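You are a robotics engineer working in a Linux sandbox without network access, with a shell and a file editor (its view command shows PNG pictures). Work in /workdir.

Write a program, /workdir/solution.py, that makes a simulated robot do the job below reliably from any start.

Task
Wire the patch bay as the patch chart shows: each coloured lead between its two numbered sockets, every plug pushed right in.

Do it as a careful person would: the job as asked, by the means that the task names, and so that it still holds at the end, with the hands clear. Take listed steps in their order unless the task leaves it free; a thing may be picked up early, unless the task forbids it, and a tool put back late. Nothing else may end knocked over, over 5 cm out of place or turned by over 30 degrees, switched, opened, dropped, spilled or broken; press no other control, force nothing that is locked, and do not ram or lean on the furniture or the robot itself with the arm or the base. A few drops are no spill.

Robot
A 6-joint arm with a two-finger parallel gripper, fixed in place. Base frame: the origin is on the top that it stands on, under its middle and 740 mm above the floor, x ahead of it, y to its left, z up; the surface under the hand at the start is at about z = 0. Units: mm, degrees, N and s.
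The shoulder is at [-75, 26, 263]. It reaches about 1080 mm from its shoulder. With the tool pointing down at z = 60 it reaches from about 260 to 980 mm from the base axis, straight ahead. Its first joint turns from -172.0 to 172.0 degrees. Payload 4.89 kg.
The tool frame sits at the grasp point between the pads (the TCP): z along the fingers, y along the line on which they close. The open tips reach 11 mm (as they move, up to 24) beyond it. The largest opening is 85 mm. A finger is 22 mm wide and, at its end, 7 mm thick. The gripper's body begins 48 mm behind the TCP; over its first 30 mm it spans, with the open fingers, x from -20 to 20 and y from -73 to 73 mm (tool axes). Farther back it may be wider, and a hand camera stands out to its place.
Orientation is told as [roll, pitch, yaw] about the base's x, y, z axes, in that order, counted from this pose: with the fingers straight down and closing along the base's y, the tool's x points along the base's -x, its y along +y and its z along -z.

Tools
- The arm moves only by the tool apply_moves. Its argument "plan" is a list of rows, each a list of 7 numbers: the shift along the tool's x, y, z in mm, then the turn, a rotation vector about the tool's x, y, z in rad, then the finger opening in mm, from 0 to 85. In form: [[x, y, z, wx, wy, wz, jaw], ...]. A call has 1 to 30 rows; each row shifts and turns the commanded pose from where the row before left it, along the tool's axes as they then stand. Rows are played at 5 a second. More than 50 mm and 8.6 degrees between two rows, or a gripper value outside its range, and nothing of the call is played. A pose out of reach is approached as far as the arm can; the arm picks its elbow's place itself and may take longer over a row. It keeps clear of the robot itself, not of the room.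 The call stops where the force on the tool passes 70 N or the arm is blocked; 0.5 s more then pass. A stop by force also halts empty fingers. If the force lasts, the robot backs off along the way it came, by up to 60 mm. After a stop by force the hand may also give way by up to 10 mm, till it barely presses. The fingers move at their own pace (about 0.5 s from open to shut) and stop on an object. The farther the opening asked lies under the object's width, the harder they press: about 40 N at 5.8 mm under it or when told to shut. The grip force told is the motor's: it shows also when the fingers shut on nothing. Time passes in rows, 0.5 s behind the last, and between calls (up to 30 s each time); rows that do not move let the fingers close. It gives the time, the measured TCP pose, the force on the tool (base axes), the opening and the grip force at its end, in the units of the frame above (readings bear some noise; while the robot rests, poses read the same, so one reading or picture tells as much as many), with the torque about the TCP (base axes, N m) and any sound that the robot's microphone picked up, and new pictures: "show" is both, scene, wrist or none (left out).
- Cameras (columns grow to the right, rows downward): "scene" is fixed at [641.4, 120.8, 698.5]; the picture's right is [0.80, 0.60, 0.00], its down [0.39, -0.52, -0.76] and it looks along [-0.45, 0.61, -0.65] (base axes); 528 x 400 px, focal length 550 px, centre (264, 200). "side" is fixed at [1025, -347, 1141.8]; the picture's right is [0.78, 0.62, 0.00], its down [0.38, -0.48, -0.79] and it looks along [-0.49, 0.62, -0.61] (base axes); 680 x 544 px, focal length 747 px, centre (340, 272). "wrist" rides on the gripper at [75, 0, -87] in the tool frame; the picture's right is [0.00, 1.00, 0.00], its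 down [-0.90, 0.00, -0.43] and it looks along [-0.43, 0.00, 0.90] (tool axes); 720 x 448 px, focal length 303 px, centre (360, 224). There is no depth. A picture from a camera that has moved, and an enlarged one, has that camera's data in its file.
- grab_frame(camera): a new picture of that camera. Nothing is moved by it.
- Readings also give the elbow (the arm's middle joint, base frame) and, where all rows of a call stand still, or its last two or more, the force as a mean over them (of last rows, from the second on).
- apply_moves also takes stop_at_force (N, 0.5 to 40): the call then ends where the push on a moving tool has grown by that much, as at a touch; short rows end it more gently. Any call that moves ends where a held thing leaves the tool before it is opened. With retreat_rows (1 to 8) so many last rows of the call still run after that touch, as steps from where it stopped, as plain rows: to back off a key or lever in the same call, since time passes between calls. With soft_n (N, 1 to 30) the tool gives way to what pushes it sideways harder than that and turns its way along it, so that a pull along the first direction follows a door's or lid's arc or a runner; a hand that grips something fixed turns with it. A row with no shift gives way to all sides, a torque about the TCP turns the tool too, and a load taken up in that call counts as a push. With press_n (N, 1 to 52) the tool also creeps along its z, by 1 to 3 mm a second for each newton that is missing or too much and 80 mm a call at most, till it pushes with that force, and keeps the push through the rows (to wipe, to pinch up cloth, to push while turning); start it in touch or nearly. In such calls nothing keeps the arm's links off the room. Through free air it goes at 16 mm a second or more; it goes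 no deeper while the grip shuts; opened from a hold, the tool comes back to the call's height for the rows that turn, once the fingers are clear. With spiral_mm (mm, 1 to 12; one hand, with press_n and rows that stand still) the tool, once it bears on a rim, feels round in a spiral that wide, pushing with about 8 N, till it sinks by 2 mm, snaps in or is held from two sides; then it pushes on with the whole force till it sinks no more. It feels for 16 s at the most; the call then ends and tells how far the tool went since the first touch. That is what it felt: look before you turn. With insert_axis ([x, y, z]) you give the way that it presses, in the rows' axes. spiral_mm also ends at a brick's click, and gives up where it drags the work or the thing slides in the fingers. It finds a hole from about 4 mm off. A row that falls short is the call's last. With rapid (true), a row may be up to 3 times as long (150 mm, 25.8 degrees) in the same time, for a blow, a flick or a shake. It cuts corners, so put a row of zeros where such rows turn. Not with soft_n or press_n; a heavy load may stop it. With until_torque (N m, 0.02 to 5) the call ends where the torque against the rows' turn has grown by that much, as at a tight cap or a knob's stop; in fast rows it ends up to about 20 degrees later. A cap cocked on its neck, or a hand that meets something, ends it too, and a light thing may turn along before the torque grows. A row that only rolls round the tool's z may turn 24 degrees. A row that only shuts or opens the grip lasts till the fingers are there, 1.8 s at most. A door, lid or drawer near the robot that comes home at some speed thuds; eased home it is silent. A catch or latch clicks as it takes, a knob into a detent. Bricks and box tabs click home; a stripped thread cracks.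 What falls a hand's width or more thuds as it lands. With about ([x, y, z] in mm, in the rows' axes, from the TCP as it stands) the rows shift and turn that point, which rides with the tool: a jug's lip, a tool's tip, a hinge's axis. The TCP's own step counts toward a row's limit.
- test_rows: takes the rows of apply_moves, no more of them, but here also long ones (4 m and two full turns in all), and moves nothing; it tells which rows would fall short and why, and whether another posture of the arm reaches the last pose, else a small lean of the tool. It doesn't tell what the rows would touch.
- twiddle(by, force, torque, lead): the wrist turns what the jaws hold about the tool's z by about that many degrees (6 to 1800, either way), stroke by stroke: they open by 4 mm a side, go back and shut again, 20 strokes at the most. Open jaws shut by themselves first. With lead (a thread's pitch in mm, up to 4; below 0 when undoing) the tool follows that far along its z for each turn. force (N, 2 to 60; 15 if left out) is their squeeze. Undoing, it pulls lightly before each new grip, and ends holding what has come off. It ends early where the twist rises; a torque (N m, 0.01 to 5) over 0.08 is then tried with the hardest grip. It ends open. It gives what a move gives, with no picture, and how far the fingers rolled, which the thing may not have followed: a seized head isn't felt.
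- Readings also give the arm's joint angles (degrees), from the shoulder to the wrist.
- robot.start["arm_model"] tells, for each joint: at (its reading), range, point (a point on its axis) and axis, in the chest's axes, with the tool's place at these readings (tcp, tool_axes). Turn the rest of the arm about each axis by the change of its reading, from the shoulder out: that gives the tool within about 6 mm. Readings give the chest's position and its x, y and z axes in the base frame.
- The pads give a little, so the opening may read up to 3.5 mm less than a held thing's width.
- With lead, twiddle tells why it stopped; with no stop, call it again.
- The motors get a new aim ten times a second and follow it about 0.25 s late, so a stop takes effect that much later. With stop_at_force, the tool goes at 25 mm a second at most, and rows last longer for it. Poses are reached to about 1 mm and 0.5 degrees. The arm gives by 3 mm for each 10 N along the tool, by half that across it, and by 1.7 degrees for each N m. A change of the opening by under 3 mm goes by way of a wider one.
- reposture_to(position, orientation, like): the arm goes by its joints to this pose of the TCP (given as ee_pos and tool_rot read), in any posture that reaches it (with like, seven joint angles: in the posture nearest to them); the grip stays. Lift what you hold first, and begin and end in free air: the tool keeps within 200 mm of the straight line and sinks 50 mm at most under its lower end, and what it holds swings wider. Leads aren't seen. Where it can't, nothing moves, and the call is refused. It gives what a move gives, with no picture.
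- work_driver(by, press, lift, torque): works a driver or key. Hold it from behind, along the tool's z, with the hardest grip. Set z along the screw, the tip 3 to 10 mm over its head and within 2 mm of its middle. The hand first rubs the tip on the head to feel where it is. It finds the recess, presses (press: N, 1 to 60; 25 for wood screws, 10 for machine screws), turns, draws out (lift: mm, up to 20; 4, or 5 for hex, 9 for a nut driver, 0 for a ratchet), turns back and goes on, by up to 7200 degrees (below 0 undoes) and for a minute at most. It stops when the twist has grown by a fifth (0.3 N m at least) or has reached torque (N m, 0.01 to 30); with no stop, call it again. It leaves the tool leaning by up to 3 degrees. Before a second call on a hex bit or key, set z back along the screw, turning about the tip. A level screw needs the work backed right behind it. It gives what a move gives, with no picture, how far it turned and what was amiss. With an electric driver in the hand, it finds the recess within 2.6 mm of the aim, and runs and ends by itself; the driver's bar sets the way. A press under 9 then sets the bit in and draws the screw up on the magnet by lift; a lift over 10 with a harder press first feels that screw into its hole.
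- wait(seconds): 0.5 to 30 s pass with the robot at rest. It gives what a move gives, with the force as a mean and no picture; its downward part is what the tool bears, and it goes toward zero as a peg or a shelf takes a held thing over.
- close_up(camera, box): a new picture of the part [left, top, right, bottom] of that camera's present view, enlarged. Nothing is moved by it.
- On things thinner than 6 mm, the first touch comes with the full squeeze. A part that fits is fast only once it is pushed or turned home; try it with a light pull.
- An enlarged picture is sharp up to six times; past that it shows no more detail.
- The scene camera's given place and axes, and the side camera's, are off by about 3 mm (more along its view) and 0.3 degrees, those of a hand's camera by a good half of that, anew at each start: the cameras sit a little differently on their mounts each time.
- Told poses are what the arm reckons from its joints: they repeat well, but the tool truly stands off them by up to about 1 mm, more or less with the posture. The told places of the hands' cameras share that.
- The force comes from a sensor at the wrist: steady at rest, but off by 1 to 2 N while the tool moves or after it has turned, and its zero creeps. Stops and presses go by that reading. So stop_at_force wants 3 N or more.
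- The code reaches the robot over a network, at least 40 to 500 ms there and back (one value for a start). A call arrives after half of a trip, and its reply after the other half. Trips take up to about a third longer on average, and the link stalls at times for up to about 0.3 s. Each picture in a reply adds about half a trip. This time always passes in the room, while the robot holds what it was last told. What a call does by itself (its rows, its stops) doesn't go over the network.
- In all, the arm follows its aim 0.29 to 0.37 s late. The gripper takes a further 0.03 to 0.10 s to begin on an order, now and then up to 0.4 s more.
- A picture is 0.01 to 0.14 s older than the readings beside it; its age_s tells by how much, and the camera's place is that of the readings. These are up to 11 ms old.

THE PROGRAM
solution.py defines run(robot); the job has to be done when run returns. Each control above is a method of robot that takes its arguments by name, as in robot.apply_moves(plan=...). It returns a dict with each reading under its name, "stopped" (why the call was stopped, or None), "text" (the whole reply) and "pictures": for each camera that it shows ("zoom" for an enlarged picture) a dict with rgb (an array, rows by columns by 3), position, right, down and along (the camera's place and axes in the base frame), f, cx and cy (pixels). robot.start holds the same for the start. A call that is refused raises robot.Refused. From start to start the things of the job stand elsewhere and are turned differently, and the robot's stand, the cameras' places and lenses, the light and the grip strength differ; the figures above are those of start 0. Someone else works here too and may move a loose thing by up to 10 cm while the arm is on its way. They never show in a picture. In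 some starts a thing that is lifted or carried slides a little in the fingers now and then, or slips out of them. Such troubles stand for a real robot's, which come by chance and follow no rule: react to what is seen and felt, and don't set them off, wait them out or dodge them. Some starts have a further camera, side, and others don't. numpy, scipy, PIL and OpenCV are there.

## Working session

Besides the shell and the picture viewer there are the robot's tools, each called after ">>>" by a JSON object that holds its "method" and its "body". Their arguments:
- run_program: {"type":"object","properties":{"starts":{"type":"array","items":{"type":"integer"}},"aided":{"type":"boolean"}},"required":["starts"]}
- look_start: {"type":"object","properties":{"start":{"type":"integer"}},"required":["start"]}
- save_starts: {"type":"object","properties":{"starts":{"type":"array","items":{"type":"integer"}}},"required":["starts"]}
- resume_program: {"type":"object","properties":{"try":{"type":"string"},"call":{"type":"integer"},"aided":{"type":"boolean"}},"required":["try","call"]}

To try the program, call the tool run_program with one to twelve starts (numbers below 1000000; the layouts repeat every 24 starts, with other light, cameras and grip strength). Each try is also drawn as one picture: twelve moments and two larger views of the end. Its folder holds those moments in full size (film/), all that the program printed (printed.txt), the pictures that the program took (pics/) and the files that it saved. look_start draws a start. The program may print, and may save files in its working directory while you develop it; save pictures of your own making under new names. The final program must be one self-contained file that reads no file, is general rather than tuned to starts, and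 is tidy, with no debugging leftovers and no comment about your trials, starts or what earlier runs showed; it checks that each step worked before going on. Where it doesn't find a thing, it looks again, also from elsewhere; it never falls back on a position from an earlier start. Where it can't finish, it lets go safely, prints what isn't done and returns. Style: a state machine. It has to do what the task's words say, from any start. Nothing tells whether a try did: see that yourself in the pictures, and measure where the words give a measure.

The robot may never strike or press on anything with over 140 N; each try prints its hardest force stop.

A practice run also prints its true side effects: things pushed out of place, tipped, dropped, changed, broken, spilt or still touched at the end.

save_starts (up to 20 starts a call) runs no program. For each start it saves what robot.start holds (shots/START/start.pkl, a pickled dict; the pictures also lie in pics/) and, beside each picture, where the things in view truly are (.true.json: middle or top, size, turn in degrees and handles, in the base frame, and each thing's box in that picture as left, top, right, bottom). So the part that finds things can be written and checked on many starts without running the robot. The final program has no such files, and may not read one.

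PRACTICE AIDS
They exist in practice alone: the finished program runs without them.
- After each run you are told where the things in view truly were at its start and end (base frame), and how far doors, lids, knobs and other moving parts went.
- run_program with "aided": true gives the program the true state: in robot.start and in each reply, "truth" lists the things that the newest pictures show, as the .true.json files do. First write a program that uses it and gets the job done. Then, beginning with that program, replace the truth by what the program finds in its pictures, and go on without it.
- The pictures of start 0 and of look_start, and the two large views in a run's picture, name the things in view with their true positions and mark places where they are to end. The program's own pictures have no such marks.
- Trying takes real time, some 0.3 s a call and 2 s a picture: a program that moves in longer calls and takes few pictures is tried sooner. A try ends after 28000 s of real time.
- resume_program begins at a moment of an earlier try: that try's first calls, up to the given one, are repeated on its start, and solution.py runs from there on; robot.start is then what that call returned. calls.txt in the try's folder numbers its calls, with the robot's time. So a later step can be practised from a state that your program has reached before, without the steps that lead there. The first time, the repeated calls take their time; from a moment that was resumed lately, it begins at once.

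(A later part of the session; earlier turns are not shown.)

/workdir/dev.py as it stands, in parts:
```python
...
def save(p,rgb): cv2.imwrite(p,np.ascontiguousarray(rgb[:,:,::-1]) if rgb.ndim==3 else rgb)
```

```bash
cd /workdir && cat > tmp/mont.py <<'E'
import sys,glob,os
from PIL import Image, ImageDraw
runs=sorted(glob.glob('runs/%s_start*'%sys.argv[1]))
sel=runs[int(sys.argv[2]):int(sys.argv[3])]
W,H=720,448
im=Image.new('RGB',(W*2,H*((len(sel)+1)//2)))
for i,r in enumerate(sel):
    p=sorted(glob.glob(r+'/pics/*_wrist.png'))[-2]
    a=Image.open(p).convert('RGB'); ImageDraw.Draw(a).text((5,5),p,fill=(255,255,0))
    im.paste(a,((i%2)*W,(i//2)*H))
im.save('tmp/a.png')
E
python3 tmp/mont.py 026 0 6
```

```text
(no output)
```

View /workdir/tmp/a.png

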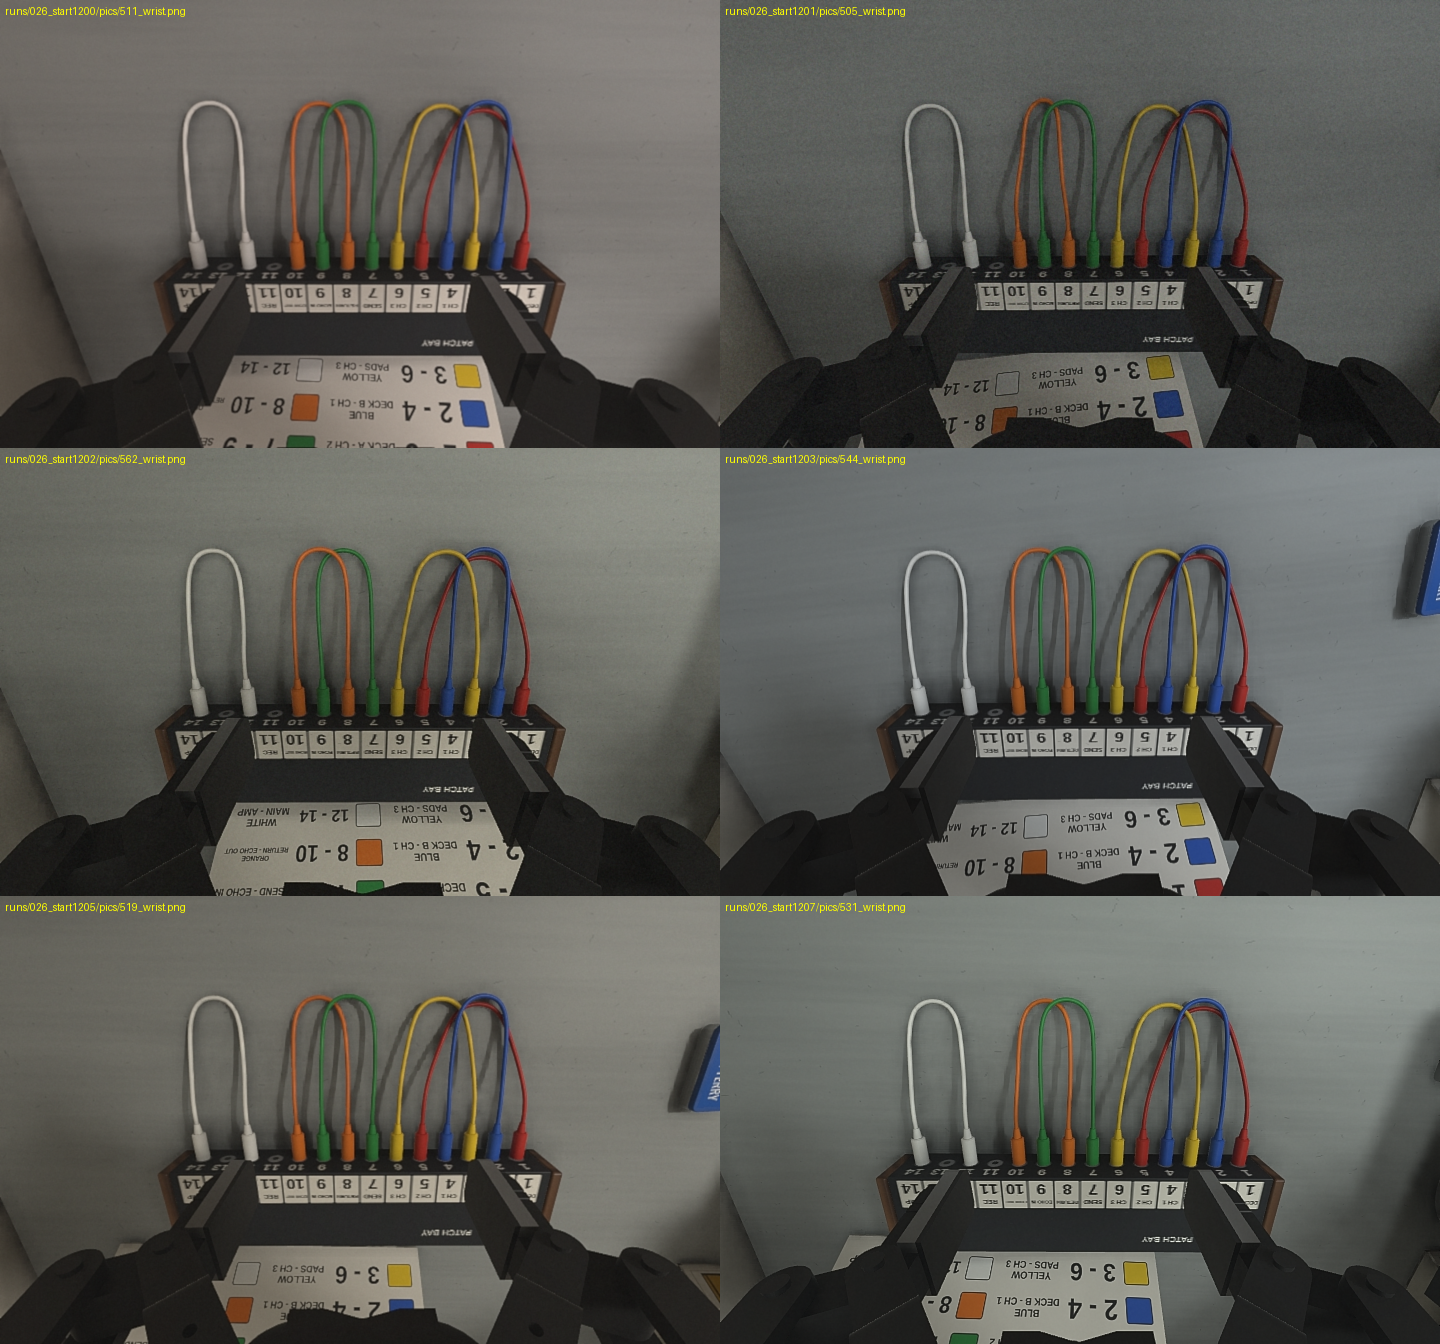

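```bash
cd /workdir && python3 tmp/mont.py 026 6 12
```

```text
(no output)
```

View /workdir/tmp/a.png

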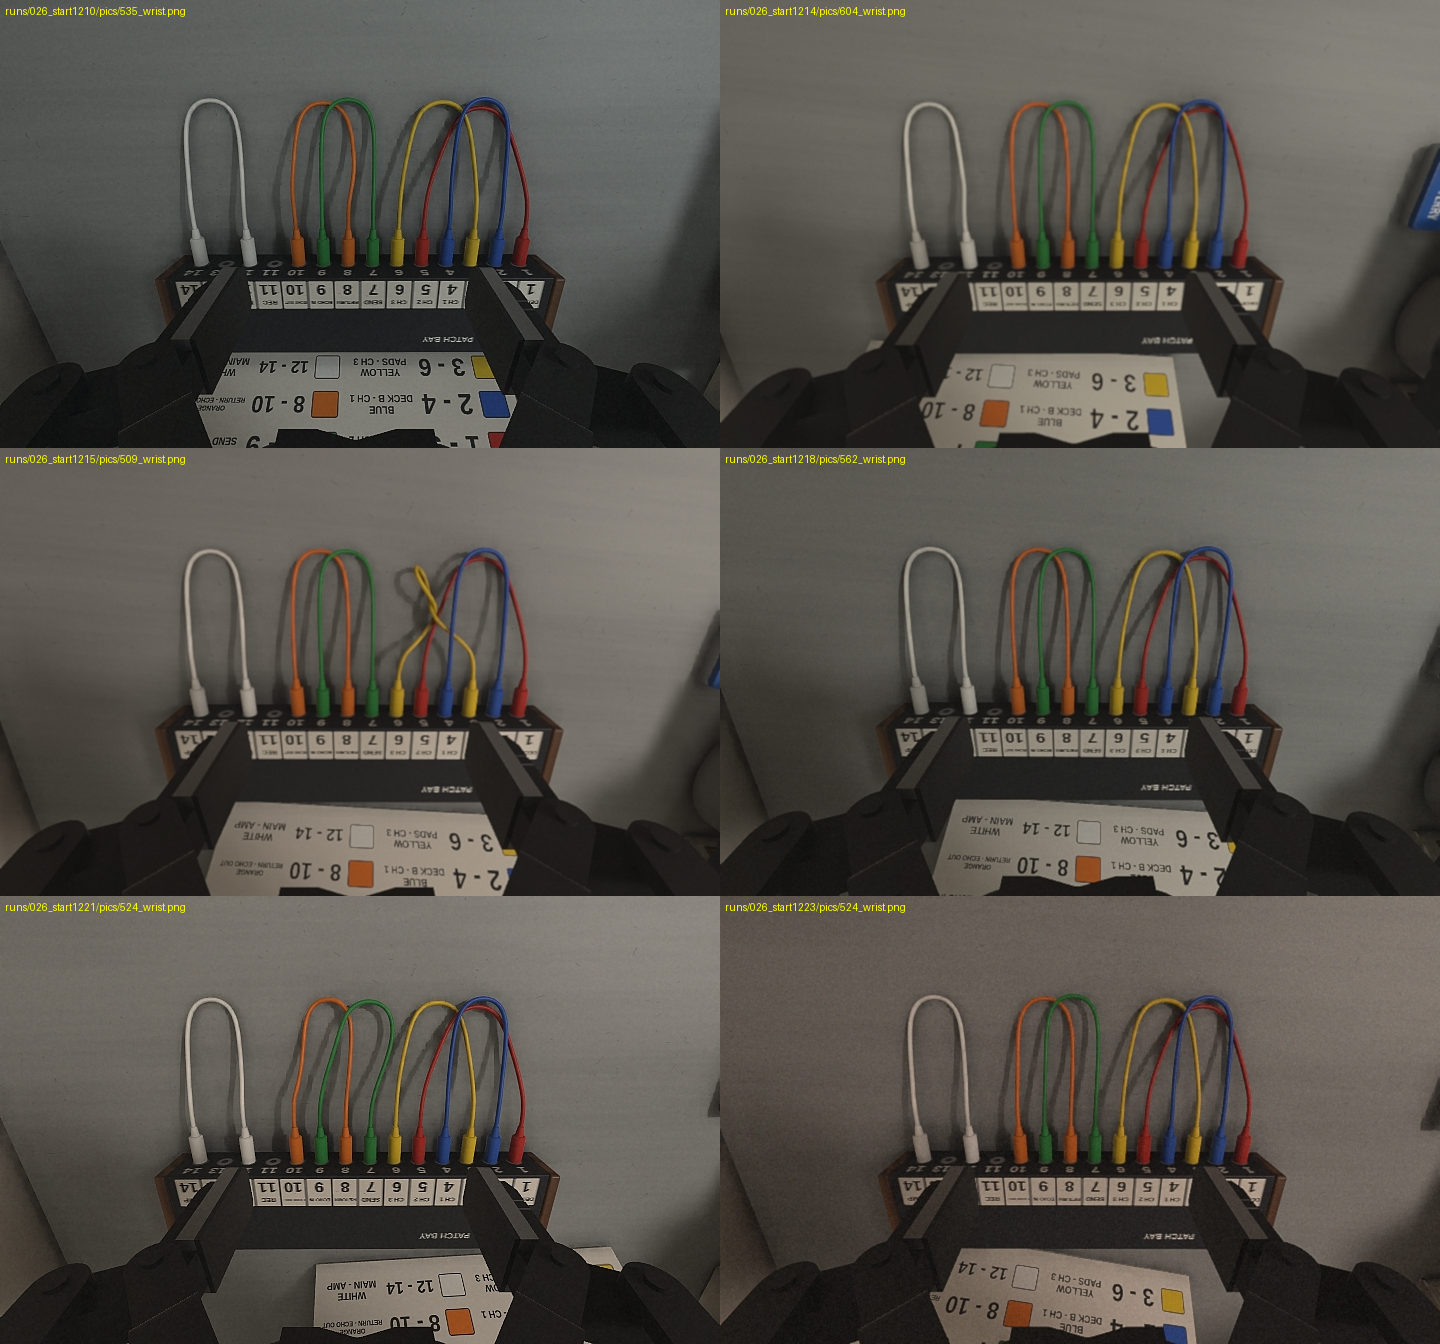

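>>> {"method": "run_program", "body": {"starts": [1204,1206,1208,1209,1211,1212,1213,1216,1217,1219,1220,1222], "aided": false}}

```text
start 1204: the program ran to its end; ended at 799 s after 485 calls; force stops 0; side effects: none; picture: runs/027_start1204/film.png
truly, at the start (base frame, mm): green patch lead middle [225.0, -184.0, 3.0]; green patch plug middle [270.0, -82.0, 7.0], turned -34.0 degrees; green patch plug middle [304.0, -106.0, 7.0], turned -34.0 degrees; red patch lead middle [465.0, -237.0, 3.0]; red patch plug middle [426.0, -135.0, 7.0], turned 11.0 degrees; red patch plug middle [464.0, -125.0, 7.0], turned 8.0 degrees; white patch lead middle [559.0, -256.0, 3.0]; white patch plug middle [529.0, -151.0, 7.0], turned 5.0 degrees; white patch plug middle [560.0, -144.0, 7.0], turned 8.0 degrees; yellow patch lead middle [643.0, -292.0, 4.0]; yellow patch plug middle [615.0, -184.0, 7.0], turned 5.0 degrees; yellow patch plug middle [658.0, -182.0, 7.0], turned 2.0 degrees; orange patch lead middle [671.0, -196.0, 3.0]; orange patch plug middle [632.0, -92.0, 7.0], turned 10.0 degrees; orange patch plug middle [674.0, -85.0, 7.0], turned 10.0 degrees; blue patch lead middle [836.0, -250.0, 3.0]
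truly, at the end (base frame, mm): green patch lead middle [609.0, -127.0, 18.0]; green patch plug middle [582.0, -19.0, 30.0], turned -1.0 degrees; green patch plug middle [638.0, -20.0, 30.0], turned -1.0 degrees; red patch lead middle [469.0, -123.0, 16.0]; red patch plug middle [414.0, -17.0, 30.0], turned -1.0 degrees; red patch plug middle [526.0, -18.0, 30.0], turned -1.0 degrees; white patch lead middle [749.0, -129.0, 17.0]; white patch plug middle [722.0, -21.0, 30.0], turned -1.0 degrees; white patch plug middle [778.0, -21.0, 30.0], turned -1.0 degrees; yellow patch lead middle [510.0, -125.0, 18.0]; yellow patch plug middle [470.0, -18.0, 30.0], turned -1.0 degrees; yellow patch plug middle [554.0, -19.0, 30.0], turned -1.0 degrees; orange patch lead middle [637.0, -127.0, 16.0]; orange patch plug middle [610.0, -19.0, 30.0], turned -1.0 degrees; orange patch plug middle [666.0, -20.0, 30.0], turned 0.0 degrees; blue patch lead middle [469.0, -126.0, 19.0]
All leads are plugged in as the chart shows.

start 1206: the program ran to its end; ended at 772 s after 462 calls; force stops 0; side effects: none; picture: runs/027_start1206/film.png
truly, at the start (base frame, mm): green patch lead middle [299.0, -211.0, 3.0]; green patch plug middle [267.0, -105.0, 7.0], turned 6.0 degrees; green patch plug middle [308.0, -100.0, 7.0], turned 6.0 degrees; red patch lead middle [415.0, -220.0, 3.0]; red patch plug middle [363.0, -122.0, 7.0], turned 17.0 degrees; red patch plug middle [404.0, -109.0, 7.0], turned 17.0 degrees; white patch lead middle [487.0, -197.0, 3.0]; white patch plug middle [458.0, -90.0, 7.0], turned 4.0 degrees; white patch plug middle [500.0, -86.0, 7.0], turned 4.0 degrees; yellow patch lead middle [660.0, -208.0, 3.0]; yellow patch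 plug middle [639.0, -99.0, 7.0], turned 0.0 degrees; yellow patch plug middle [681.0, -99.0, 7.0], turned 0.0 degrees; orange patch lead middle [868.0, -112.0, 3.0]; orange patch plug middle [813.0, -16.0, 7.0], turned 19.0 degrees; orange patch plug middle [853.0, -2.0, 7.0], turned 19.0 degrees; blue patch lead middle [787.0, -297.0, 3.0]
truly, at the end (base frame, mm): green patch lead middle [567.0, -139.0, 17.0]; green patch plug middle [538.0, -32.0, 30.0], turned 0.0 degrees; green patch plug middle [594.0, -31.0, 30.0], turned 0.0 degrees; red patch lead middle [427.0, -138.0, 16.0]; red patch plug middle [371.0, -33.0, 30.0], turned 0.0 degrees; red patch plug middle [482.0, -32.0, 30.0], turned 0.0 degrees; white patch lead middle [707.0, -138.0, 16.0]; white patch plug middle [678.0, -31.0, 30.0], turned 0.0 degrees; white patch plug middle [734.0, -31.0, 30.0], turned 0.0 degrees; yellow patch lead middle [468.0, -140.0, 20.0]; yellow patch plug middle [427.0, -32.0, 30.0], turned 0.0 degrees; yellow patch plug middle [510.0, -32.0, 30.0], turned 0.0 degrees; orange patch lead middle [594.0, -139.0, 19.0]; orange patch plug middle [566.0, -31.0, 30.0], turned 0.0 degrees; orange patch plug middle [622.0, -31.0, 30.0], turned 0.0 degrees; blue patch lead middle [427.0, -140.0, 18.0]
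All leads are plugged in as the chart shows.

start 1208: the program ran to its end; ended at 789 s after 515 calls; force stops 0; side effects: none; picture: runs/027_start1208/film.png
truly, at the start (base frame, mm): green patch lead middle [277.0, -227.0, 3.0]; green patch plug middle [308.0, -120.0, 7.0], turned -27.0 degrees; green patch plug middle [345.0, -140.0, 7.0], turned -27.0 degrees; red patch lead middle [451.0, -210.0, 3.0]; red patch plug middle [408.0, -108.0, 7.0], turned 12.0 degrees; red patch plug middle [449.0, -99.0, 7.0], turned 12.0 degrees; white patch lead middle [549.0, -292.0, 3.0]; white patch plug middle [532.0, -182.0, 7.0], turned -2.0 degrees; white patch plug middle [574.0, -183.0, 7.0], turned -2.0 degrees; yellow patch lead middle [602.0, -205.0, 3.0]; yellow patch plug middle [594.0, -94.0, 7.0], turned -9.0 degrees; yellow patch plug middle [635.0, -100.0, 7.0], turned -9.0 degrees; orange patch lead middle [716.0, -226.0, 3.0]; orange patch plug middle [737.0, -117.0, 7.0], turned -22.0 degrees; orange patch plug middle [776.0, -132.0, 7.0], turned -22.0 degrees; blue patch lead middle [886.0, -221.0, 3.0]
truly, at the end (base frame, mm): green patch lead middle [636.0, -139.0, 18.0]; green patch plug middle [602.0, -34.0, 30.0], turned 3.0 degrees; green patch plug middle [658.0, -30.0, 30.0], turned 3.0 degrees; red patch lead middle [496.0, -144.0, 18.0]; red patch plug middle [434.0, -42.0, 30.0], turned 3.0 degrees; red patch plug middle [546.0, -36.0, 30.0], turned 3.0 degrees; white patch lead middle [775.0, -132.0, 16.0]; white patch plug middle [742.0, -26.0, 30.0], turned 3.0 degrees; white patch plug middle [798.0, -23.0, 30.0], turned 3.0 degrees; yellow patch lead middle [539.0, -143.0, 16.0]; yellow patch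 plug middle [490.0, -39.0, 30.0], turned 3.0 degrees; yellow patch plug middle [574.0, -35.0, 30.0], turned 3.0 degrees; orange patch lead middle [664.0, -137.0, 16.0]; orange patch plug middle [630.0, -32.0, 30.0], turned 2.0 degrees; orange patch plug middle [686.0, -28.0, 30.0], turned 4.0 degrees; blue patch lead middle [495.0, -147.0, 20.0]
All leads are plugged in as the chart shows.

start 1209: the program ran to its end; ended at 816 s after 454 calls; force stops 0; side effects: none; picture: runs/027_start1209/film.png
truly, at the start (base frame, mm): green patch lead middle [278.0, 436.0, 3.0]; green patch plug middle [168.0, 424.0, 7.0], turned 85.0 degrees; green patch plug middle [171.0, 466.0, 7.0], turned 85.0 degrees; red patch lead middle [237.0, 531.0, 3.0]; red patch plug middle [129.0, 506.0, 7.0], turned 92.0 degrees; red patch plug middle [127.0, 548.0, 7.0], turned 92.0 degrees; white patch lead middle [239.0, 661.0, 3.0]; white patch plug middle [132.0, 631.0, 7.0], turned 95.0 degrees; white patch plug middle [128.0, 673.0, 7.0], turned 95.0 degrees; yellow patch lead middle [231.0, 752.0, 3.0]; yellow patch plug middle [122.0, 735.0, 7.0], turned 88.0 degrees; yellow patch plug middle [123.0, 777.0, 7.0], turned 88.0 degrees; orange patch lead middle [266.0, 869.0, 3.0]; orange patch plug middle [159.0, 840.0, 7.0], turned 94.0 degrees; orange patch plug middle [156.0, 882.0, 7.0], turned 94.0 degrees; blue patch lead middle [178.0, 910.0, 3.0]
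truly, at the end (base frame, mm): green patch lead middle [170.0, 664.0, 18.0]; green patch plug middle [62.0, 640.0, 30.0], turned 88.0 degrees; green patch plug middle [64.0, 696.0, 30.0], turned 88.0 degrees; red patch lead middle [163.0, 525.0, 15.0]; red patch plug middle [56.0, 472.0, 30.0], turned 88.0 degrees; red patch plug middle [60.0, 584.0, 30.0], turned 88.0 degrees; white patch lead middle [175.0, 804.0, 16.0]; white patch plug middle [66.0, 780.0, 30.0], turned 88.0 degrees; white patch plug middle [69.0, 836.0, 30.0], turned 88.0 degrees; yellow patch lead middle [166.0, 566.0, 17.0]; yellow patch plug middle [58.0, 528.0, 30.0], turned 88.0 degrees; yellow patch plug middle [61.0, 612.0, 30.0], turned 88.0 degrees; orange patch lead middle [171.0, 695.0, 17.0]; orange patch plug middle [63.0, 668.0, 30.0], turned 87.0 degrees; orange patch plug middle [64.0, 724.0, 30.0], turned 89.0 degrees; blue patch lead middle [162.0, 546.0, 20.0]
All leads are plugged in as the chart shows.

start 1211: the program ran to its end; ended at 793 s after 458 calls; force stops 0; side effects: none; picture: runs/027_start1211/film.png
truly, at the start (base frame, mm): green patch lead middle [191.0, 321.0, 3.0]; green patch plug middle [85.0, 355.0, 7.0], turned 61.0 degrees; green patch plug middle [105.0, 391.0, 7.0], turned 61.0 degrees; red patch lead middle [323.0, 557.0, 3.0]; red patch plug middle [214.0, 534.0, 7.0], turned 91.0 degrees; red patch plug middle [214.0, 576.0, 7.0], turned 91.0 degrees; white patch lead middle [292.0, 671.0, 3.0]; white patch plug middle [189.0, 629.0, 7.0], turned 101.0 degrees; white patch plug middle [180.0, 671.0, 7.0], turned 101.0 degrees; yellow patch lead middle [227.0, 731.0, 3.0]; yellow patch plug middle [116.0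, 723.0, 7.0], turned 83.0 degrees; yellow patch plug middle [121.0, 765.0, 7.0], turned 83.0 degrees; orange patch lead middle [260.0, 803.0, 3.0]; orange patch plug middle [150.0, 819.0, 7.0], turned 71.0 degrees; orange patch plug middle [164.0, 859.0, 7.0], turned 71.0 degrees; blue patch lead middle [234.0, 929.0, 3.0]
truly, at the end (base frame, mm): green patch lead middle [148.0, 668.0, 21.0]; green patch plug middle [37.0, 656.0, 30.0], turned 83.0 degrees; green patch plug middle [44.0, 712.0, 30.0], turned 84.0 degrees; red patch lead middle [129.0, 533.0, 18.0]; red patch plug middle [18.0, 489.0, 30.0], turned 83.0 degrees; red patch plug middle [31.0, 601.0, 30.0], turned 84.0 degrees; white patch lead middle [164.0, 811.0, 17.0]; white patch plug middle [54.0, 795.0, 30.0], turned 83.0 degrees; white patch plug middle [60.0, 851.0, 30.0], turned 83.0 degrees; yellow patch lead middle [135.0, 574.0, 16.0]; yellow patch plug middle [24.0, 545.0, 30.0], turned 83.0 degrees; yellow patch plug middle [34.0, 628.0, 30.0], turned 83.0 degrees; orange patch lead middle [151.0, 699.0, 16.0]; orange patch plug middle [41.0, 684.0, 30.0], turned 83.0 degrees; orange patch plug middle [47.0, 740.0, 30.0], turned 84.0 degrees; blue patch lead middle [132.0, 531.0, 20.0]
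All leads are plugged in as the chart shows.

start 1212: the program ran to its end; ended at 777 s after 474 calls; force stops 0; side effects: none; picture: runs/027_start1212/film.png
truly, at the start (base frame, mm): green patch lead middle [348.0, -262.0, 3.0]; green patch plug middle [318.0, -155.0, 7.0], turned 5.0 degrees; green patch plug middle [360.0, -151.0, 7.0], turned 5.0 degrees; red patch lead middle [453.0, -223.0, 3.0]; red patch plug middle [424.0, -116.0, 7.0], turned 4.0 degrees; red patch plug middle [466.0, -113.0, 7.0], turned 4.0 degrees; white patch lead middle [570.0, -249.0, 3.0]; white patch plug middle [532.0, -143.0, 7.0], turned 11.0 degrees; white patch plug middle [574.0, -140.0, 7.0], turned 9.0 degrees; yellow patch lead middle [622.0, -290.0, 5.0]; yellow patch plug middle [627.0, -180.0, 7.0], turned -14.0 degrees; yellow patch plug middle [668.0, -187.0, 7.0], turned -16.0 degrees; orange patch lead middle [701.0, -209.0, 3.0]; orange patch plug middle [726.0, -100.0, 7.0], turned -24.0 degrees; orange patch plug middle [765.0, -118.0, 7.0], turned -24.0 degrees; blue patch lead middle [961.0, -197.0, 3.0]
truly, at the end (base frame, mm): green patch lead middle [558.0, -140.0, 20.0]; green patch plug middle [538.0, -31.0, 30.0], turned -4.0 degrees; green patch plug middle [594.0, -34.0, 30.0], turned -3.0 degrees; red patch lead middle [420.0, -129.0, 16.0]; red patch plug middle [371.0, -21.0, 30.0], turned -3.0 degrees; red patch plug middle [483.0, -28.0, 30.0], turned -3.0 degrees; white patch lead middle [698.0, -147.0, 16.0]; white patch plug middle [678.0, -39.0, 30.0], turned -3.0 degrees; white patch plug middle [734.0, -42.0, 30.0], turned -3.0 degrees; yellow patch lead middle [460.0, -133.0, 17.0]; yellow patch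 plug middle [427.0, -24.0, 30.0], turned -3.0 degrees; yellow patch plug middle [510.0, -29.0, 30.0], turned -4.0 degrees; orange patch lead middle [589.0, -142.0, 17.0]; orange patch plug middle [566.0, -33.0, 30.0], turned -4.0 degrees; orange patch plug middle [623.0, -36.0, 30.0], turned -3.0 degrees; blue patch lead middle [419.0, -132.0, 20.0]
All leads are plugged in as the chart shows.

start 1213: the program ran to its end; ended at 910 s after 492 calls; force stops 0; side effects: none; picture: runs/027_start1213/film.png
truly, at the start (base frame, mm): green patch lead middle [129.0, 349.0, 3.0]; green patch plug middle [22.0, 320.0, 7.0], turned 94.0 degrees; green patch plug middle [19.0, 362.0, 7.0], turned 94.0 degrees; red patch lead middle [247.0, 453.0, 3.0]; red patch plug middle [136.0, 451.0, 7.0], turned 80.0 degrees; red patch plug middle [143.0, 493.0, 7.0], turned 80.0 degrees; white patch lead middle [284.0, 606.0, 3.0]; white patch plug middle [183.0, 560.0, 7.0], turned 104.0 degrees; white patch plug middle [173.0, 600.0, 7.0], turned 104.0 degrees; yellow patch lead middle [275.0, 745.0, 3.0]; yellow patch plug middle [183.0, 682.0, 7.0], turned 113.0 degrees; yellow patch plug middle [167.0, 721.0, 7.0], turned 113.0 degrees; orange patch lead middle [255.0, 813.0, 3.0]; orange patch plug middle [148.0, 782.0, 7.0], turned 95.0 degrees; orange patch plug middle [145.0, 824.0, 7.0], turned 95.0 degrees; blue patch lead middle [238.0, 923.0, 3.0]
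truly, at the end (base frame, mm): green patch lead middle [165.0, 681.0, 24.0]; green patch plug middle [60.0, 705.0, 30.0], turned 91.0 degrees; green patch plug middle [61.0, 650.0, 30.0], turned 91.0 degrees; red patch lead middle [168.0, 540.0, 16.0]; red patch plug middle [64.0, 482.0, 30.0], turned 91.0 degrees; red patch plug middle [62.0, 594.0, 30.0], turned 91.0 degrees; white patch lead middle [165.0, 819.0, 16.0]; white patch plug middle [58.0, 790.0, 30.0], turned 91.0 degrees; white patch plug middle [57.0, 846.0, 30.0], turned 91.0 degrees; yellow patch lead middle [170.0, 581.0, 18.0]; yellow patch plug middle [63.0, 538.0, 30.0], turned 91.0 degrees; yellow patch plug middle [62.0, 621.0, 30.0], turned 91.0 degrees; orange patch lead middle [167.0, 709.0, 16.0]; orange patch plug middle [60.0, 677.0, 30.0], turned 91.0 degrees; orange patch plug middle [59.0, 734.0, 30.0], turned 92.0 degrees; blue patch lead middle [171.0, 539.0, 19.0]
All leads are plugged in as the chart shows.

start 1216: the program ran to its end; ended at 949 s after 545 calls; force stops 0; side effects: none; picture: runs/027_start1216/film.png
truly, at the start (base frame, mm): green patch lead middle [258.0, 479.0, 5.0]; green patch plug middle [160.0, 422.0, 7.0], turned 111.0 degrees; green patch plug middle [151.0, 460.0, 7.0], turned 111.0 degrees; red patch lead middle [271.0, 528.0, 5.0]; red patch plug middle [161.0, 522.0, 7.0], turned 82.0 degrees; red patch plug middle [165.0, 563.0, 7.0], turned 81.0 degrees; white patch lead middle [276.0, 616.0, 3.0]; white patch plug middle [165.0, 626.0, 7.0], turned 74.0 degrees; white patch plug middle [177.0, 666.0, 7.0], turned 74.0 degrees; yellow patch lead middle [287.0, 750.0, 3.0]; yellow patch plug middle [176.0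, 740.0, 7.0], turned 84.0 degrees; yellow patch plug middle [181.0, 782.0, 7.0], turned 84.0 degrees; orange patch lead middle [278.0, 844.0, 3.0]; orange patch plug middle [168.0, 831.0, 7.0], turned 86.0 degrees; orange patch plug middle [171.0, 873.0, 7.0], turned 86.0 degrees; blue patch lead middle [274.0, 905.0, 3.0]
truly, at the end (base frame, mm): green patch lead middle [154.0, 769.0, 21.0]; green patch plug middle [44.0, 782.0, 30.0], turned -82.0 degrees; green patch plug middle [51.0, 727.0, 30.0], turned -82.0 degrees; red patch lead middle [172.0, 631.0, 18.0]; red patch plug middle [76.0, 560.0, 30.0], turned 99.0 degrees; red patch plug middle [60.0, 671.0, 30.0], turned 98.0 degrees; white patch lead middle [134.0, 908.0, 16.0]; white patch plug middle [31.0, 865.0, 30.0], turned 98.0 degrees; white patch plug middle [23.0, 921.0, 30.0], turned 98.0 degrees; yellow patch lead middle [168.0, 671.0, 16.0]; yellow patch plug middle [67.0, 616.0, 30.0], turned 98.0 degrees; yellow patch plug middle [56.0, 699.0, 30.0], turned 98.0 degrees; orange patch lead middle [150.0, 797.0, 17.0]; orange patch plug middle [47.0, 754.0, 30.0], turned 98.0 degrees; orange patch plug middle [39.0, 810.0, 30.0], turned 99.0 degrees; blue patch lead middle [175.0, 630.0, 20.0]
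All leads are plugged in as the chart shows.

start 1217: the program ran to its end; ended at 779 s after 463 calls; force stops 0; side effects: none; picture: runs/027_start1217/film.png
truly, at the start (base frame, mm): green patch lead middle [273.0, 364.0, 3.0]; green patch plug middle [170.0, 404.0, 7.0], turned 58.0 degrees; green patch plug middle [192.0, 440.0, 7.0], turned 58.0 degrees; red patch lead middle [278.0, 490.0, 3.0]; red patch plug middle [170.0, 517.0, 7.0], turned 65.0 degrees; red patch plug middle [188.0, 555.0, 7.0], turned 65.0 degrees; white patch lead middle [278.0, 649.0, 3.0]; white patch plug middle [175.0, 609.0, 7.0], turned 100.0 degrees; white patch plug middle [167.0, 650.0, 7.0], turned 100.0 degrees; yellow patch lead middle [276.0, 719.0, 3.0]; yellow patch plug middle [165.0, 709.0, 7.0], turned 84.0 degrees; yellow patch plug middle [169.0, 751.0, 7.0], turned 84.0 degrees; orange patch lead middle [278.0, 840.0, 3.0]; orange patch plug middle [178.0, 793.0, 7.0], turned 104.0 degrees; orange patch plug middle [168.0, 834.0, 7.0], turned 104.0 degrees; blue patch lead middle [124.0, 929.0, 3.0]
truly, at the end (base frame, mm): green patch lead middle [155.0, 676.0, 18.0]; green patch plug middle [50.0, 640.0, 30.0], turned 95.0 degrees; green patch plug middle [45.0, 696.0, 30.0], turned 95.0 degrees; red patch lead middle [164.0, 536.0, 17.0]; red patch plug middle [64.0, 473.0, 30.0], turned 95.0 degrees; red patch plug middle [55.0, 584.0, 30.0], turned 96.0 degrees; white patch lead middle [143.0, 817.0, 17.0]; white patch plug middle [39.0, 780.0, 30.0], turned 95.0 degrees; white patch plug middle [34.0, 835.0, 30.0], turned 95.0 degrees; yellow patch lead middle [162.0, 577.0, 17.0]; yellow patch plug middle [59.0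, 528.0, 30.0], turned 94.0 degrees; yellow patch plug middle [52.0, 612.0, 30.0], turned 95.0 degrees; orange patch lead middle [152.0, 705.0, 16.0]; orange patch plug middle [48.0, 668.0, 30.0], turned 94.0 degrees; orange patch plug middle [43.0, 724.0, 30.0], turned 95.0 degrees; blue patch lead middle [167.0, 536.0, 19.0]
All leads are plugged in as the chart shows.

start 1219: the program ran to its end; ended at 912 s after 517 calls; force stops 0; side effects: none; picture: runs/027_start1219/film.png
truly, at the start (base frame, mm): green patch lead middle [235.0, 375.0, 3.0]; green patch plug middle [124.0, 384.0, 7.0], turned 74.0 degrees; green patch plug middle [136.0, 425.0, 7.0], turned 74.0 degrees; red patch lead middle [298.0, 550.0, 3.0]; red patch plug middle [194.0, 511.0, 7.0], turned 99.0 degrees; red patch plug middle [187.0, 553.0, 7.0], turned 99.0 degrees; white patch lead middle [250.0, 701.0, 3.0]; white patch plug middle [170.0, 624.0, 7.0], turned 123.0 degrees; white patch plug middle [147.0, 660.0, 7.0], turned 123.0 degrees; yellow patch lead middle [256.0, 773.0, 3.0]; yellow patch plug middle [150.0, 740.0, 7.0], turned 96.0 degrees; yellow patch plug middle [145.0, 782.0, 7.0], turned 96.0 degrees; orange patch lead middle [245.0, 847.0, 3.0]; orange patch plug middle [135.0, 830.0, 7.0], turned 88.0 degrees; orange patch plug middle [137.0, 872.0, 7.0], turned 88.0 degrees; blue patch lead middle [219.0, 955.0, 3.0]
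truly, at the end (base frame, mm): green patch lead middle [165.0, 724.0, 18.0]; green patch plug middle [56.0, 698.0, 30.0], turned 89.0 degrees; green patch plug middle [57.0, 754.0, 30.0], turned 89.0 degrees; red patch lead middle [161.0, 585.0, 16.0]; red patch plug middle [55.0, 530.0, 30.0], turned 89.0 degrees; red patch plug middle [56.0, 643.0, 30.0], turned 90.0 degrees; white patch lead middle [166.0, 864.0, 17.0]; white patch plug middle [58.0, 838.0, 30.0], turned 89.0 degrees; white patch plug middle [59.0, 894.0, 30.0], turned 89.0 degrees; yellow patch lead middle [162.0, 627.0, 17.0]; yellow patch plug middle [55.0, 586.0, 30.0], turned 89.0 degrees; yellow patch plug middle [56.0, 670.0, 30.0], turned 89.0 degrees; orange patch lead middle [165.0, 753.0, 16.0]; orange patch plug middle [57.0, 726.0, 30.0], turned 89.0 degrees; orange patch plug middle [57.0, 783.0, 30.0], turned 90.0 degrees; blue patch lead middle [163.0, 583.0, 20.0]
All leads are plugged in as the chart shows.

start 1220: the program ran to its end; ended at 749 s after 457 calls; force stops 0; side effects: none; picture: runs/027_start1220/film.png
truly, at the start (base frame, mm): green patch lead middle [305.0, -289.0, 3.0]; green patch plug middle [318.0, -179.0, 7.0], turned -18.0 degrees; green patch plug middle [358.0, -191.0, 7.0], turned -17.0 degrees; red patch lead middle [391.0, -205.0, 3.0]; red patch plug middle [377.0, -95.0, 7.0], turned -3.0 degrees; red patch plug middle [419.0, -98.0, 7.0], turned -4.0 degrees; white patch lead middle [582.0, -247.0, 3.0]; white patch plug middle [537.0, -146.0, 7.0], turned 14.0 degrees; white patch plug middle [577.0, -136.0, 7.0], turned 14.0 degrees; yellow patch lead middle [642.0, -224.0, 3.0]; yellow patch plug middle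 [631.0, -113.0, 7.0], turned -5.0 degrees; yellow patch plug middle [673.0, -117.0, 7.0], turned -5.0 degrees; orange patch lead middle [731.0, -286.0, 3.0]; orange patch plug middle [725.0, -175.0, 7.0], turned -7.0 degrees; orange patch plug middle [766.0, -181.0, 7.0], turned -7.0 degrees; blue patch lead middle [837.0, -304.0, 3.0]
truly, at the end (base frame, mm): green patch lead middle [607.0, -137.0, 19.0]; green patch plug middle [576.0, -30.0, 30.0], turned 2.0 degrees; green patch plug middle [632.0, -28.0, 30.0], turned 2.0 degrees; red patch lead middle [468.0, -140.0, 18.0]; red patch plug middle [408.0, -37.0, 30.0], turned 2.0 degrees; red patch plug middle [520.0, -33.0, 30.0], turned 3.0 degrees; white patch lead middle [749.0, -132.0, 16.0]; white patch plug middle [716.0, -25.0, 30.0], turned 2.0 degrees; white patch plug middle [772.0, -24.0, 30.0], turned 2.0 degrees; yellow patch lead middle [509.0, -140.0, 16.0]; yellow patch plug middle [464.0, -35.0, 30.0], turned 1.0 degrees; yellow patch plug middle [548.0, -32.0, 30.0], turned 2.0 degrees; orange patch lead middle [636.0, -136.0, 16.0]; orange patch plug middle [604.0, -29.0, 30.0], turned 2.0 degrees; orange patch plug middle [660.0, -28.0, 30.0], turned 2.0 degrees; blue patch lead middle [467.0, -143.0, 20.0]
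All leads are plugged in as the chart shows.

start 1222: the program ran to its end; ended at 918 s after 480 calls; force stops 0; side effects: none; picture: runs/027_start1222/film.png
truly, at the start (base frame, mm): green patch lead middle [218.0, 347.0, 3.0]; green patch plug middle [108.0, 362.0, 7.0], turned 71.0 degrees; green patch plug middle [121.0, 402.0, 7.0], turned 71.0 degrees; red patch lead middle [230.0, 499.0, 3.0]; red patch plug middle [122.0, 473.0, 7.0], turned 92.0 degrees; red patch plug middle [120.0, 515.0, 7.0], turned 92.0 degrees; white patch lead middle [278.0, 663.0, 3.0]; white patch plug middle [179.0, 613.0, 7.0], turned 106.0 degrees; white patch plug middle [167.0, 653.0, 7.0], turned 106.0 degrees; yellow patch lead middle [278.0, 790.0, 3.0]; yellow patch plug middle [183.0, 733.0, 7.0], turned 110.0 degrees; yellow patch plug middle [168.0, 772.0, 7.0], turned 110.0 degrees; orange patch lead middle [287.0, 859.0, 3.0]; orange patch plug middle [177.0, 845.0, 7.0], turned 86.0 degrees; orange patch plug middle [180.0, 887.0, 7.0], turned 86.0 degrees; blue patch lead middle [244.0, 950.0, 3.0]
truly, at the end (base frame, mm): green patch lead middle [158.0, 727.0, 18.0]; green patch plug middle [53.0, 689.0, 30.0], turned 95.0 degrees; green patch plug middle [48.0, 745.0, 30.0], turned 95.0 degrees; red patch lead middle [167.0, 588.0, 17.0]; red patch plug middle [68.0, 522.0, 30.0], turned 95.0 degrees; red patch plug middle [58.0, 634.0, 30.0], turned 96.0 degrees; white patch lead middle [146.0, 867.0, 17.0]; white patch plug middle [41.0, 829.0, 30.0], turned 95.0 degrees; white patch plug middle [36.0, 885.0, 30.0], turned 95.0 degrees; yellow patch lead middle [165.0, 629.0, 17.0]; yellow patch plug middle [63.0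, 577.0, 30.0], turned 94.0 degrees; yellow patch plug middle [55.0, 661.0, 30.0], turned 95.0 degrees; orange patch lead middle [155.0, 755.0, 16.0]; orange patch plug middle [51.0, 717.0, 30.0], turned 95.0 degrees; orange patch plug middle [46.0, 773.0, 30.0], turned 95.0 degrees; blue patch lead middle [171.0, 583.0, 22.0]
All leads are plugged in as the chart shows.
```

```bash
cd /workdir && cat > tmp/mont2.py <<'E'
import sys,glob,os
from PIL import Image, ImageDraw
runs=sorted(glob.glob('runs/%s_start*'%sys.argv[1]))
box=(150,85,570,315)
W,H=int(420*1.6),int(230*1.6)
im=Image.new('RGB',(W*3,H*4))
for i,r in enumerate(runs):
    p=sorted(glob.glob(r+'/pics/*_wrist.png'))[-2]
    a=Image.open(p).convert('RGB').crop(box).resize((W,H),Image.LANCZOS); ImageDraw.Draw(a).text((5,5),p,fill=(255,255,0))
    im.paste(a,((i%3)*W,(i//3)*H))
im.save('tmp/a.png')
E
python3 tmp/mont2.py 027
```

```text
(no output)
```

View /workdir/tmp/a.png

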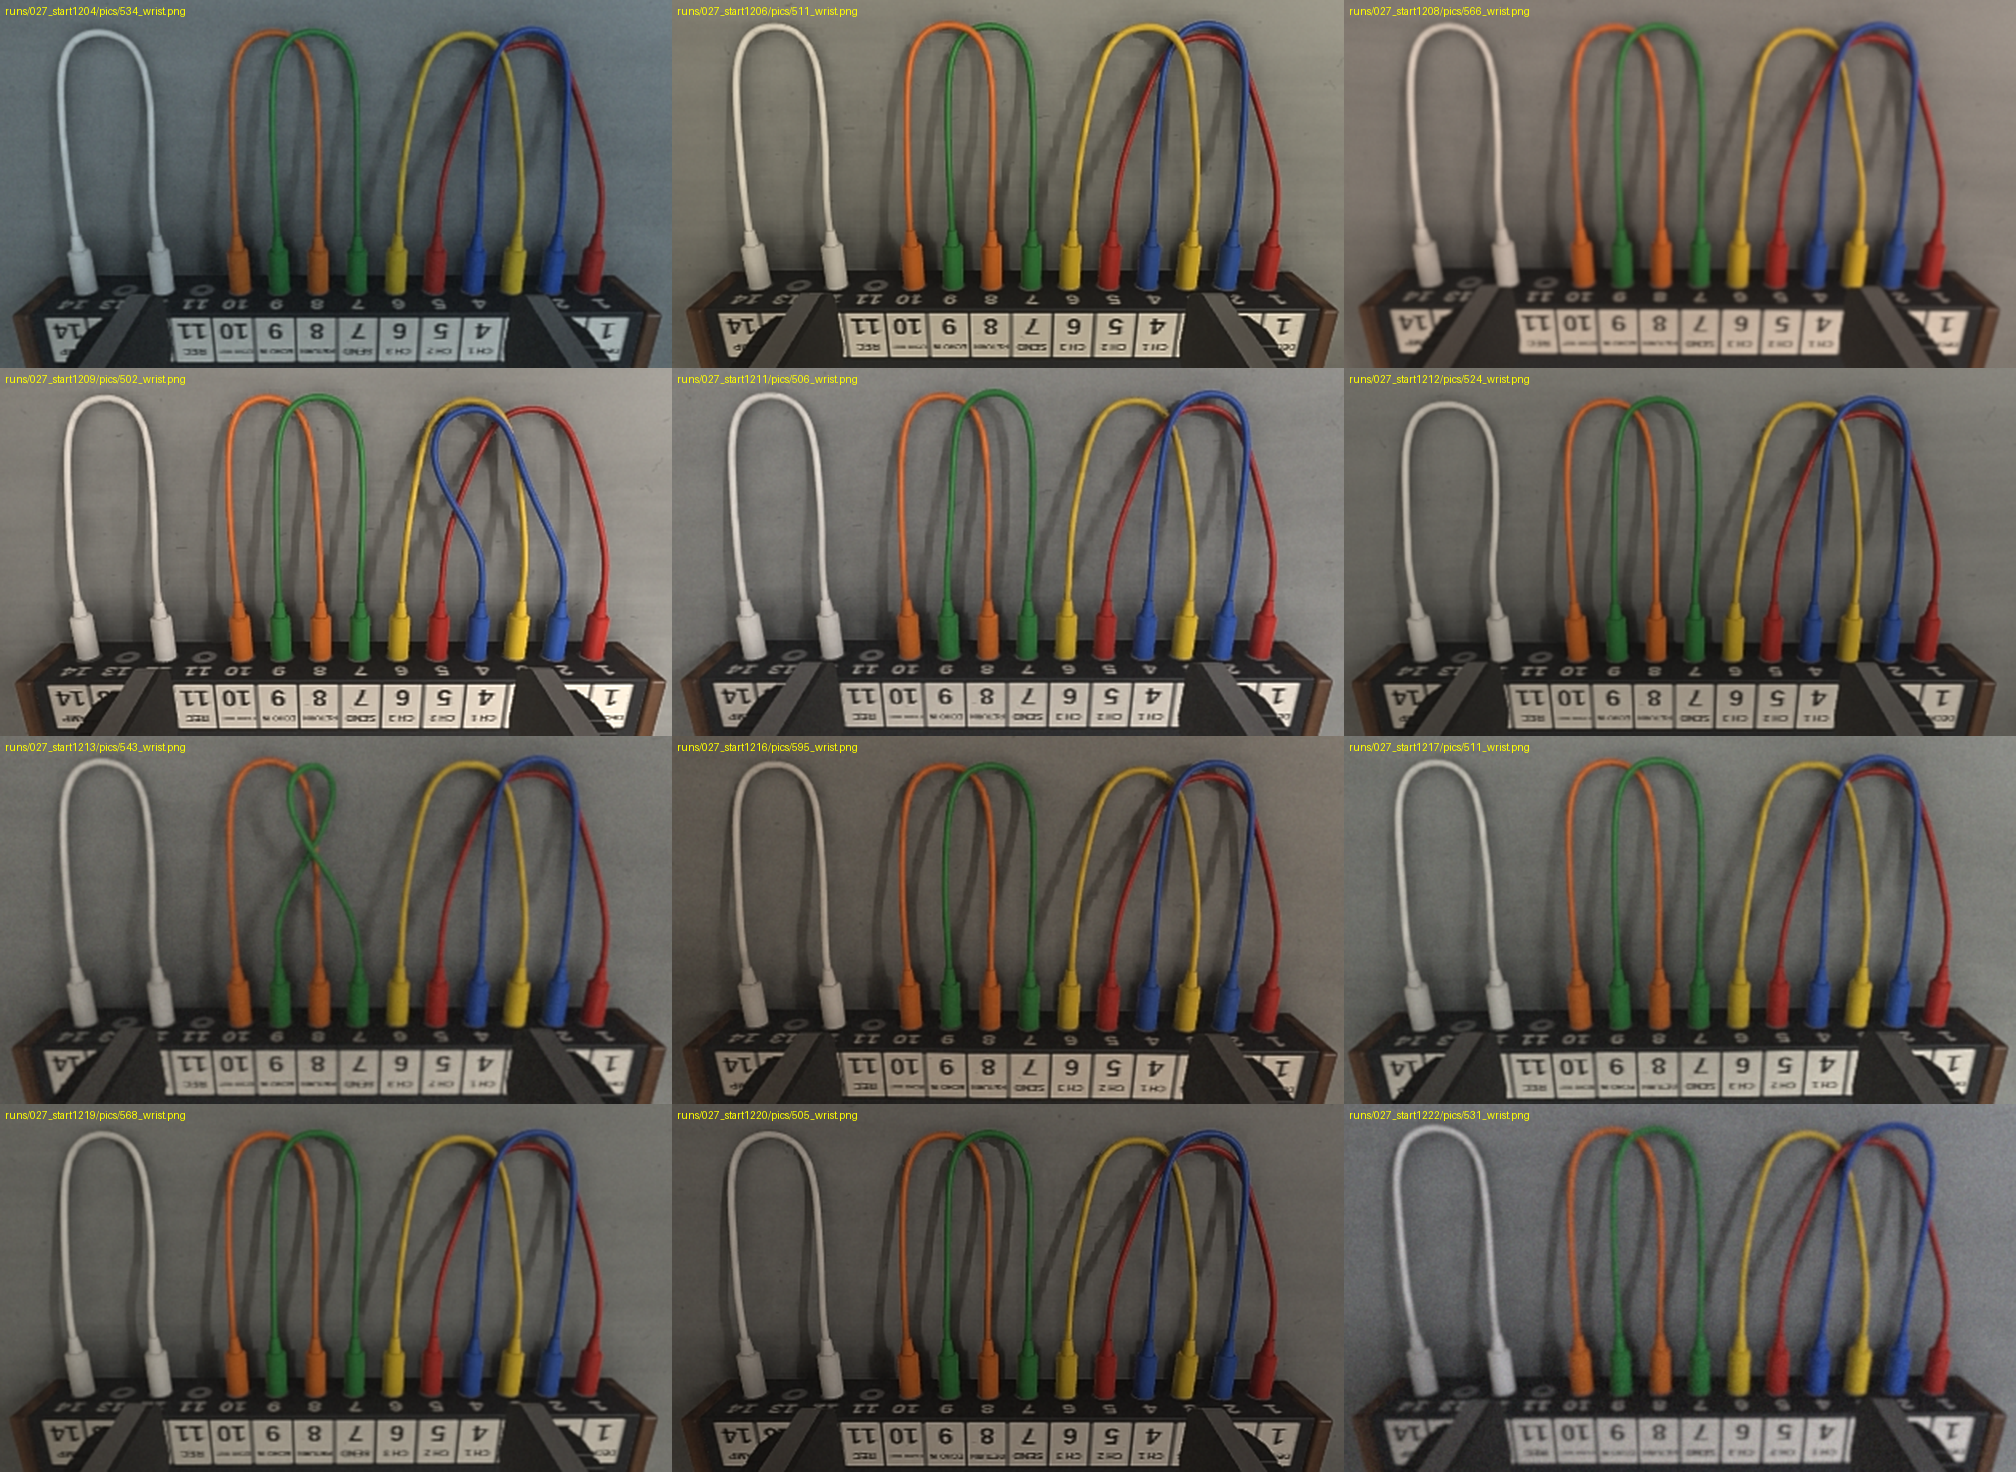

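```bash
cd /workdir && md5sum solution.py runs/02[67]_start*/solution.py | awk '{print $1}' | sort | uniq -c
python3 - <<'E'
import numpy as np
ends={1204:[(582,-19),(638,-20),(414,-17),(526,-18),(722,-21),(778,-21),(470,-18),(554,-19),(610,-19),(666,-20)],
1206:[(538,-32),(594,-31),(371,-33),(482,-32),(678,-31),(734,-31),(427,-32),(510,-32),(566,-31),(622,-31)],
1208:[(602,-34),(658,-30),(434,-42),(546,-36),(742,-26),(798,-23),(490,-39),(574,-35),(630,-32),(686,-28)],
1209:[(62,640),(64,696),(56,472),(60,584),(66,780),(69,836),(58,528),(61,612),(63,668),(64,724)],
1211:[(37,656),(44,712),(18,489),(31,601),(54,795),(60,851),(24,545),(34,628),(41,684),(47,740)],
1212:[(538,-31),(594,-34),(371,-21),(483,-28),(678,-39),(734,-42),(427,-24),(510,-29),(566,-33),(623,-36)],
1213:[(60,705),(61,650),(64,482),(62,594),(58,790),(57,846),(63,538),(62,621),(60,677),(59,734)],
1216:[(44,782),(51,727),(76,560),(60,671),(31,865),(23,921),(67,616),(56,699),(47,754),(39,810)],
1217:[(50,640),(45,696),(64,473),(55,584),(39,780),(34,835),(59,528),(52,612),(48,668),(43,724)],
1219:[(56,698),(57,754),(55,530),(56,643),(58,838),(59,894),(55,586),(56,670),(57,726),(57,783)],
1220:[(576,-30),(632,-28),(408,-37),(520,-33),(716,-25),(772,-24),(464,-35),(548,-32),(604,-29),(660,-28)],
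1222:[(53,689),(48,745),(68,522),(58,634),(41,829),(36,885),(63,577),(55,661),(51,717),(46,773)]}
for k,p in ends.items():
    p=np.array(p,float); c=p-p.mean(0); u,s,vt=np.linalg.svd(c)
    print(k,'depth spread %.1f'%np.abs(c@vt[1]).max(), np.round(np.abs((p-p[2])@vt[0])/28+1).astype(int))
E
sed -n 1,12p runs/027_start1216/calls.txt; grep -n "^class \|^    def \|^def " solution.py | sed -n '/class Job/,$p'
```

```text
     25 49b557415a5ff1a63fd565ce2f873741
1204 depth spread 0.4 [ 7  9  1  5 12 14  3  6  8 10]
1206 depth spread 0.5 [ 7  9  1  5 12 14  3  6  8 10]
1208 depth spread 0.8 [ 7  9  1  5 12 14  3  6  8 10]
1209 depth spread 0.7 [ 7  9  1  5 12 14  3  6  8 10]
1211 depth spread 0.4 [ 7  9  1  5 12 14  3  6  8 10]
1212 depth spread 0.5 [ 7  9  1  5 12 14  3  6  8 10]
1213 depth spread 0.6 [ 9  7  1  5 12 14  3  6  8 10]
1216 depth spread 0.7 [ 9  7  1  5 12 14  3  6  8 10]
1217 depth spread 0.5 [ 7  9  1  5 12 14  3  6  8 10]
1219 depth spread 0.4 [ 7  9  1  5 12 14  3  6  8 10]
1220 depth spread 0.7 [ 7  9  1  5 12 14  3  6  8 10]
1222 depth spread 0.6 [ 7  9  1  5 12 14  3  6  8 10]
1 1.4 s apply_moves
2 1.6 s grab_frame
3 3.1 s grab_frame
4 10.0 s apply_moves
5 10.2 s grab_frame
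6 10.9 s grab_frame
7 13.4 s apply_moves
8 13.6 s grab_frame
9 16.1 s apply_moves
10 16.2 s grab_frame
11 18.4 s apply_moves
12 18.5 s grab_frame
1300:class Job:
1303:    def __init__(self, robot):
1318:    def run(self):
1328:    def attempt(self, what, limit):
1334:    def over_bay(self, s, d, z, turn=0.0, pitch=0.0):
1337:    def picture(self, box=None):
1341:    def look(self, pose, jaw=None):
1345:    def rise(self, z, step=45.0):
1349:    def seated(self):
1352:    def holding(self):
1355:    def tipped(self, pose):
1362:    def pose_for(self, tip):
1367:    def tip(self):
1370:    def shortfall(self):
1375:    def drawn_back(self, length):
1385:    def let_go(self):
1392:    def carry(self, *poses, touch=None):
1399:    def hang(self, touch=None):
1404:    def lower(self):
1409:    def track_bay(self, views):
1417:    def bay_viewpoints(self):
1433:    def find_bay(self):
1446:    def calibrate(self):
1458:    def read_chart(self):
1473:    def survey(self):
1494:    def choose(self):
1511:    def inspect(self):
1533:    def plan_grip(self):
1553:    def fetch(self):
1572:    def take(self):
1592:    def shift(self):
1606:    def lift(self):
1623:    def put_back(self):
1637:    def approach(self):
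1659:    def line_up(self):
1680:    def insert(self):
1702:    def push(self):
1717:    def release(self):
1723:    def finish(self):
1727:    def stand_down(self, reason):
1741:def run(robot):
```

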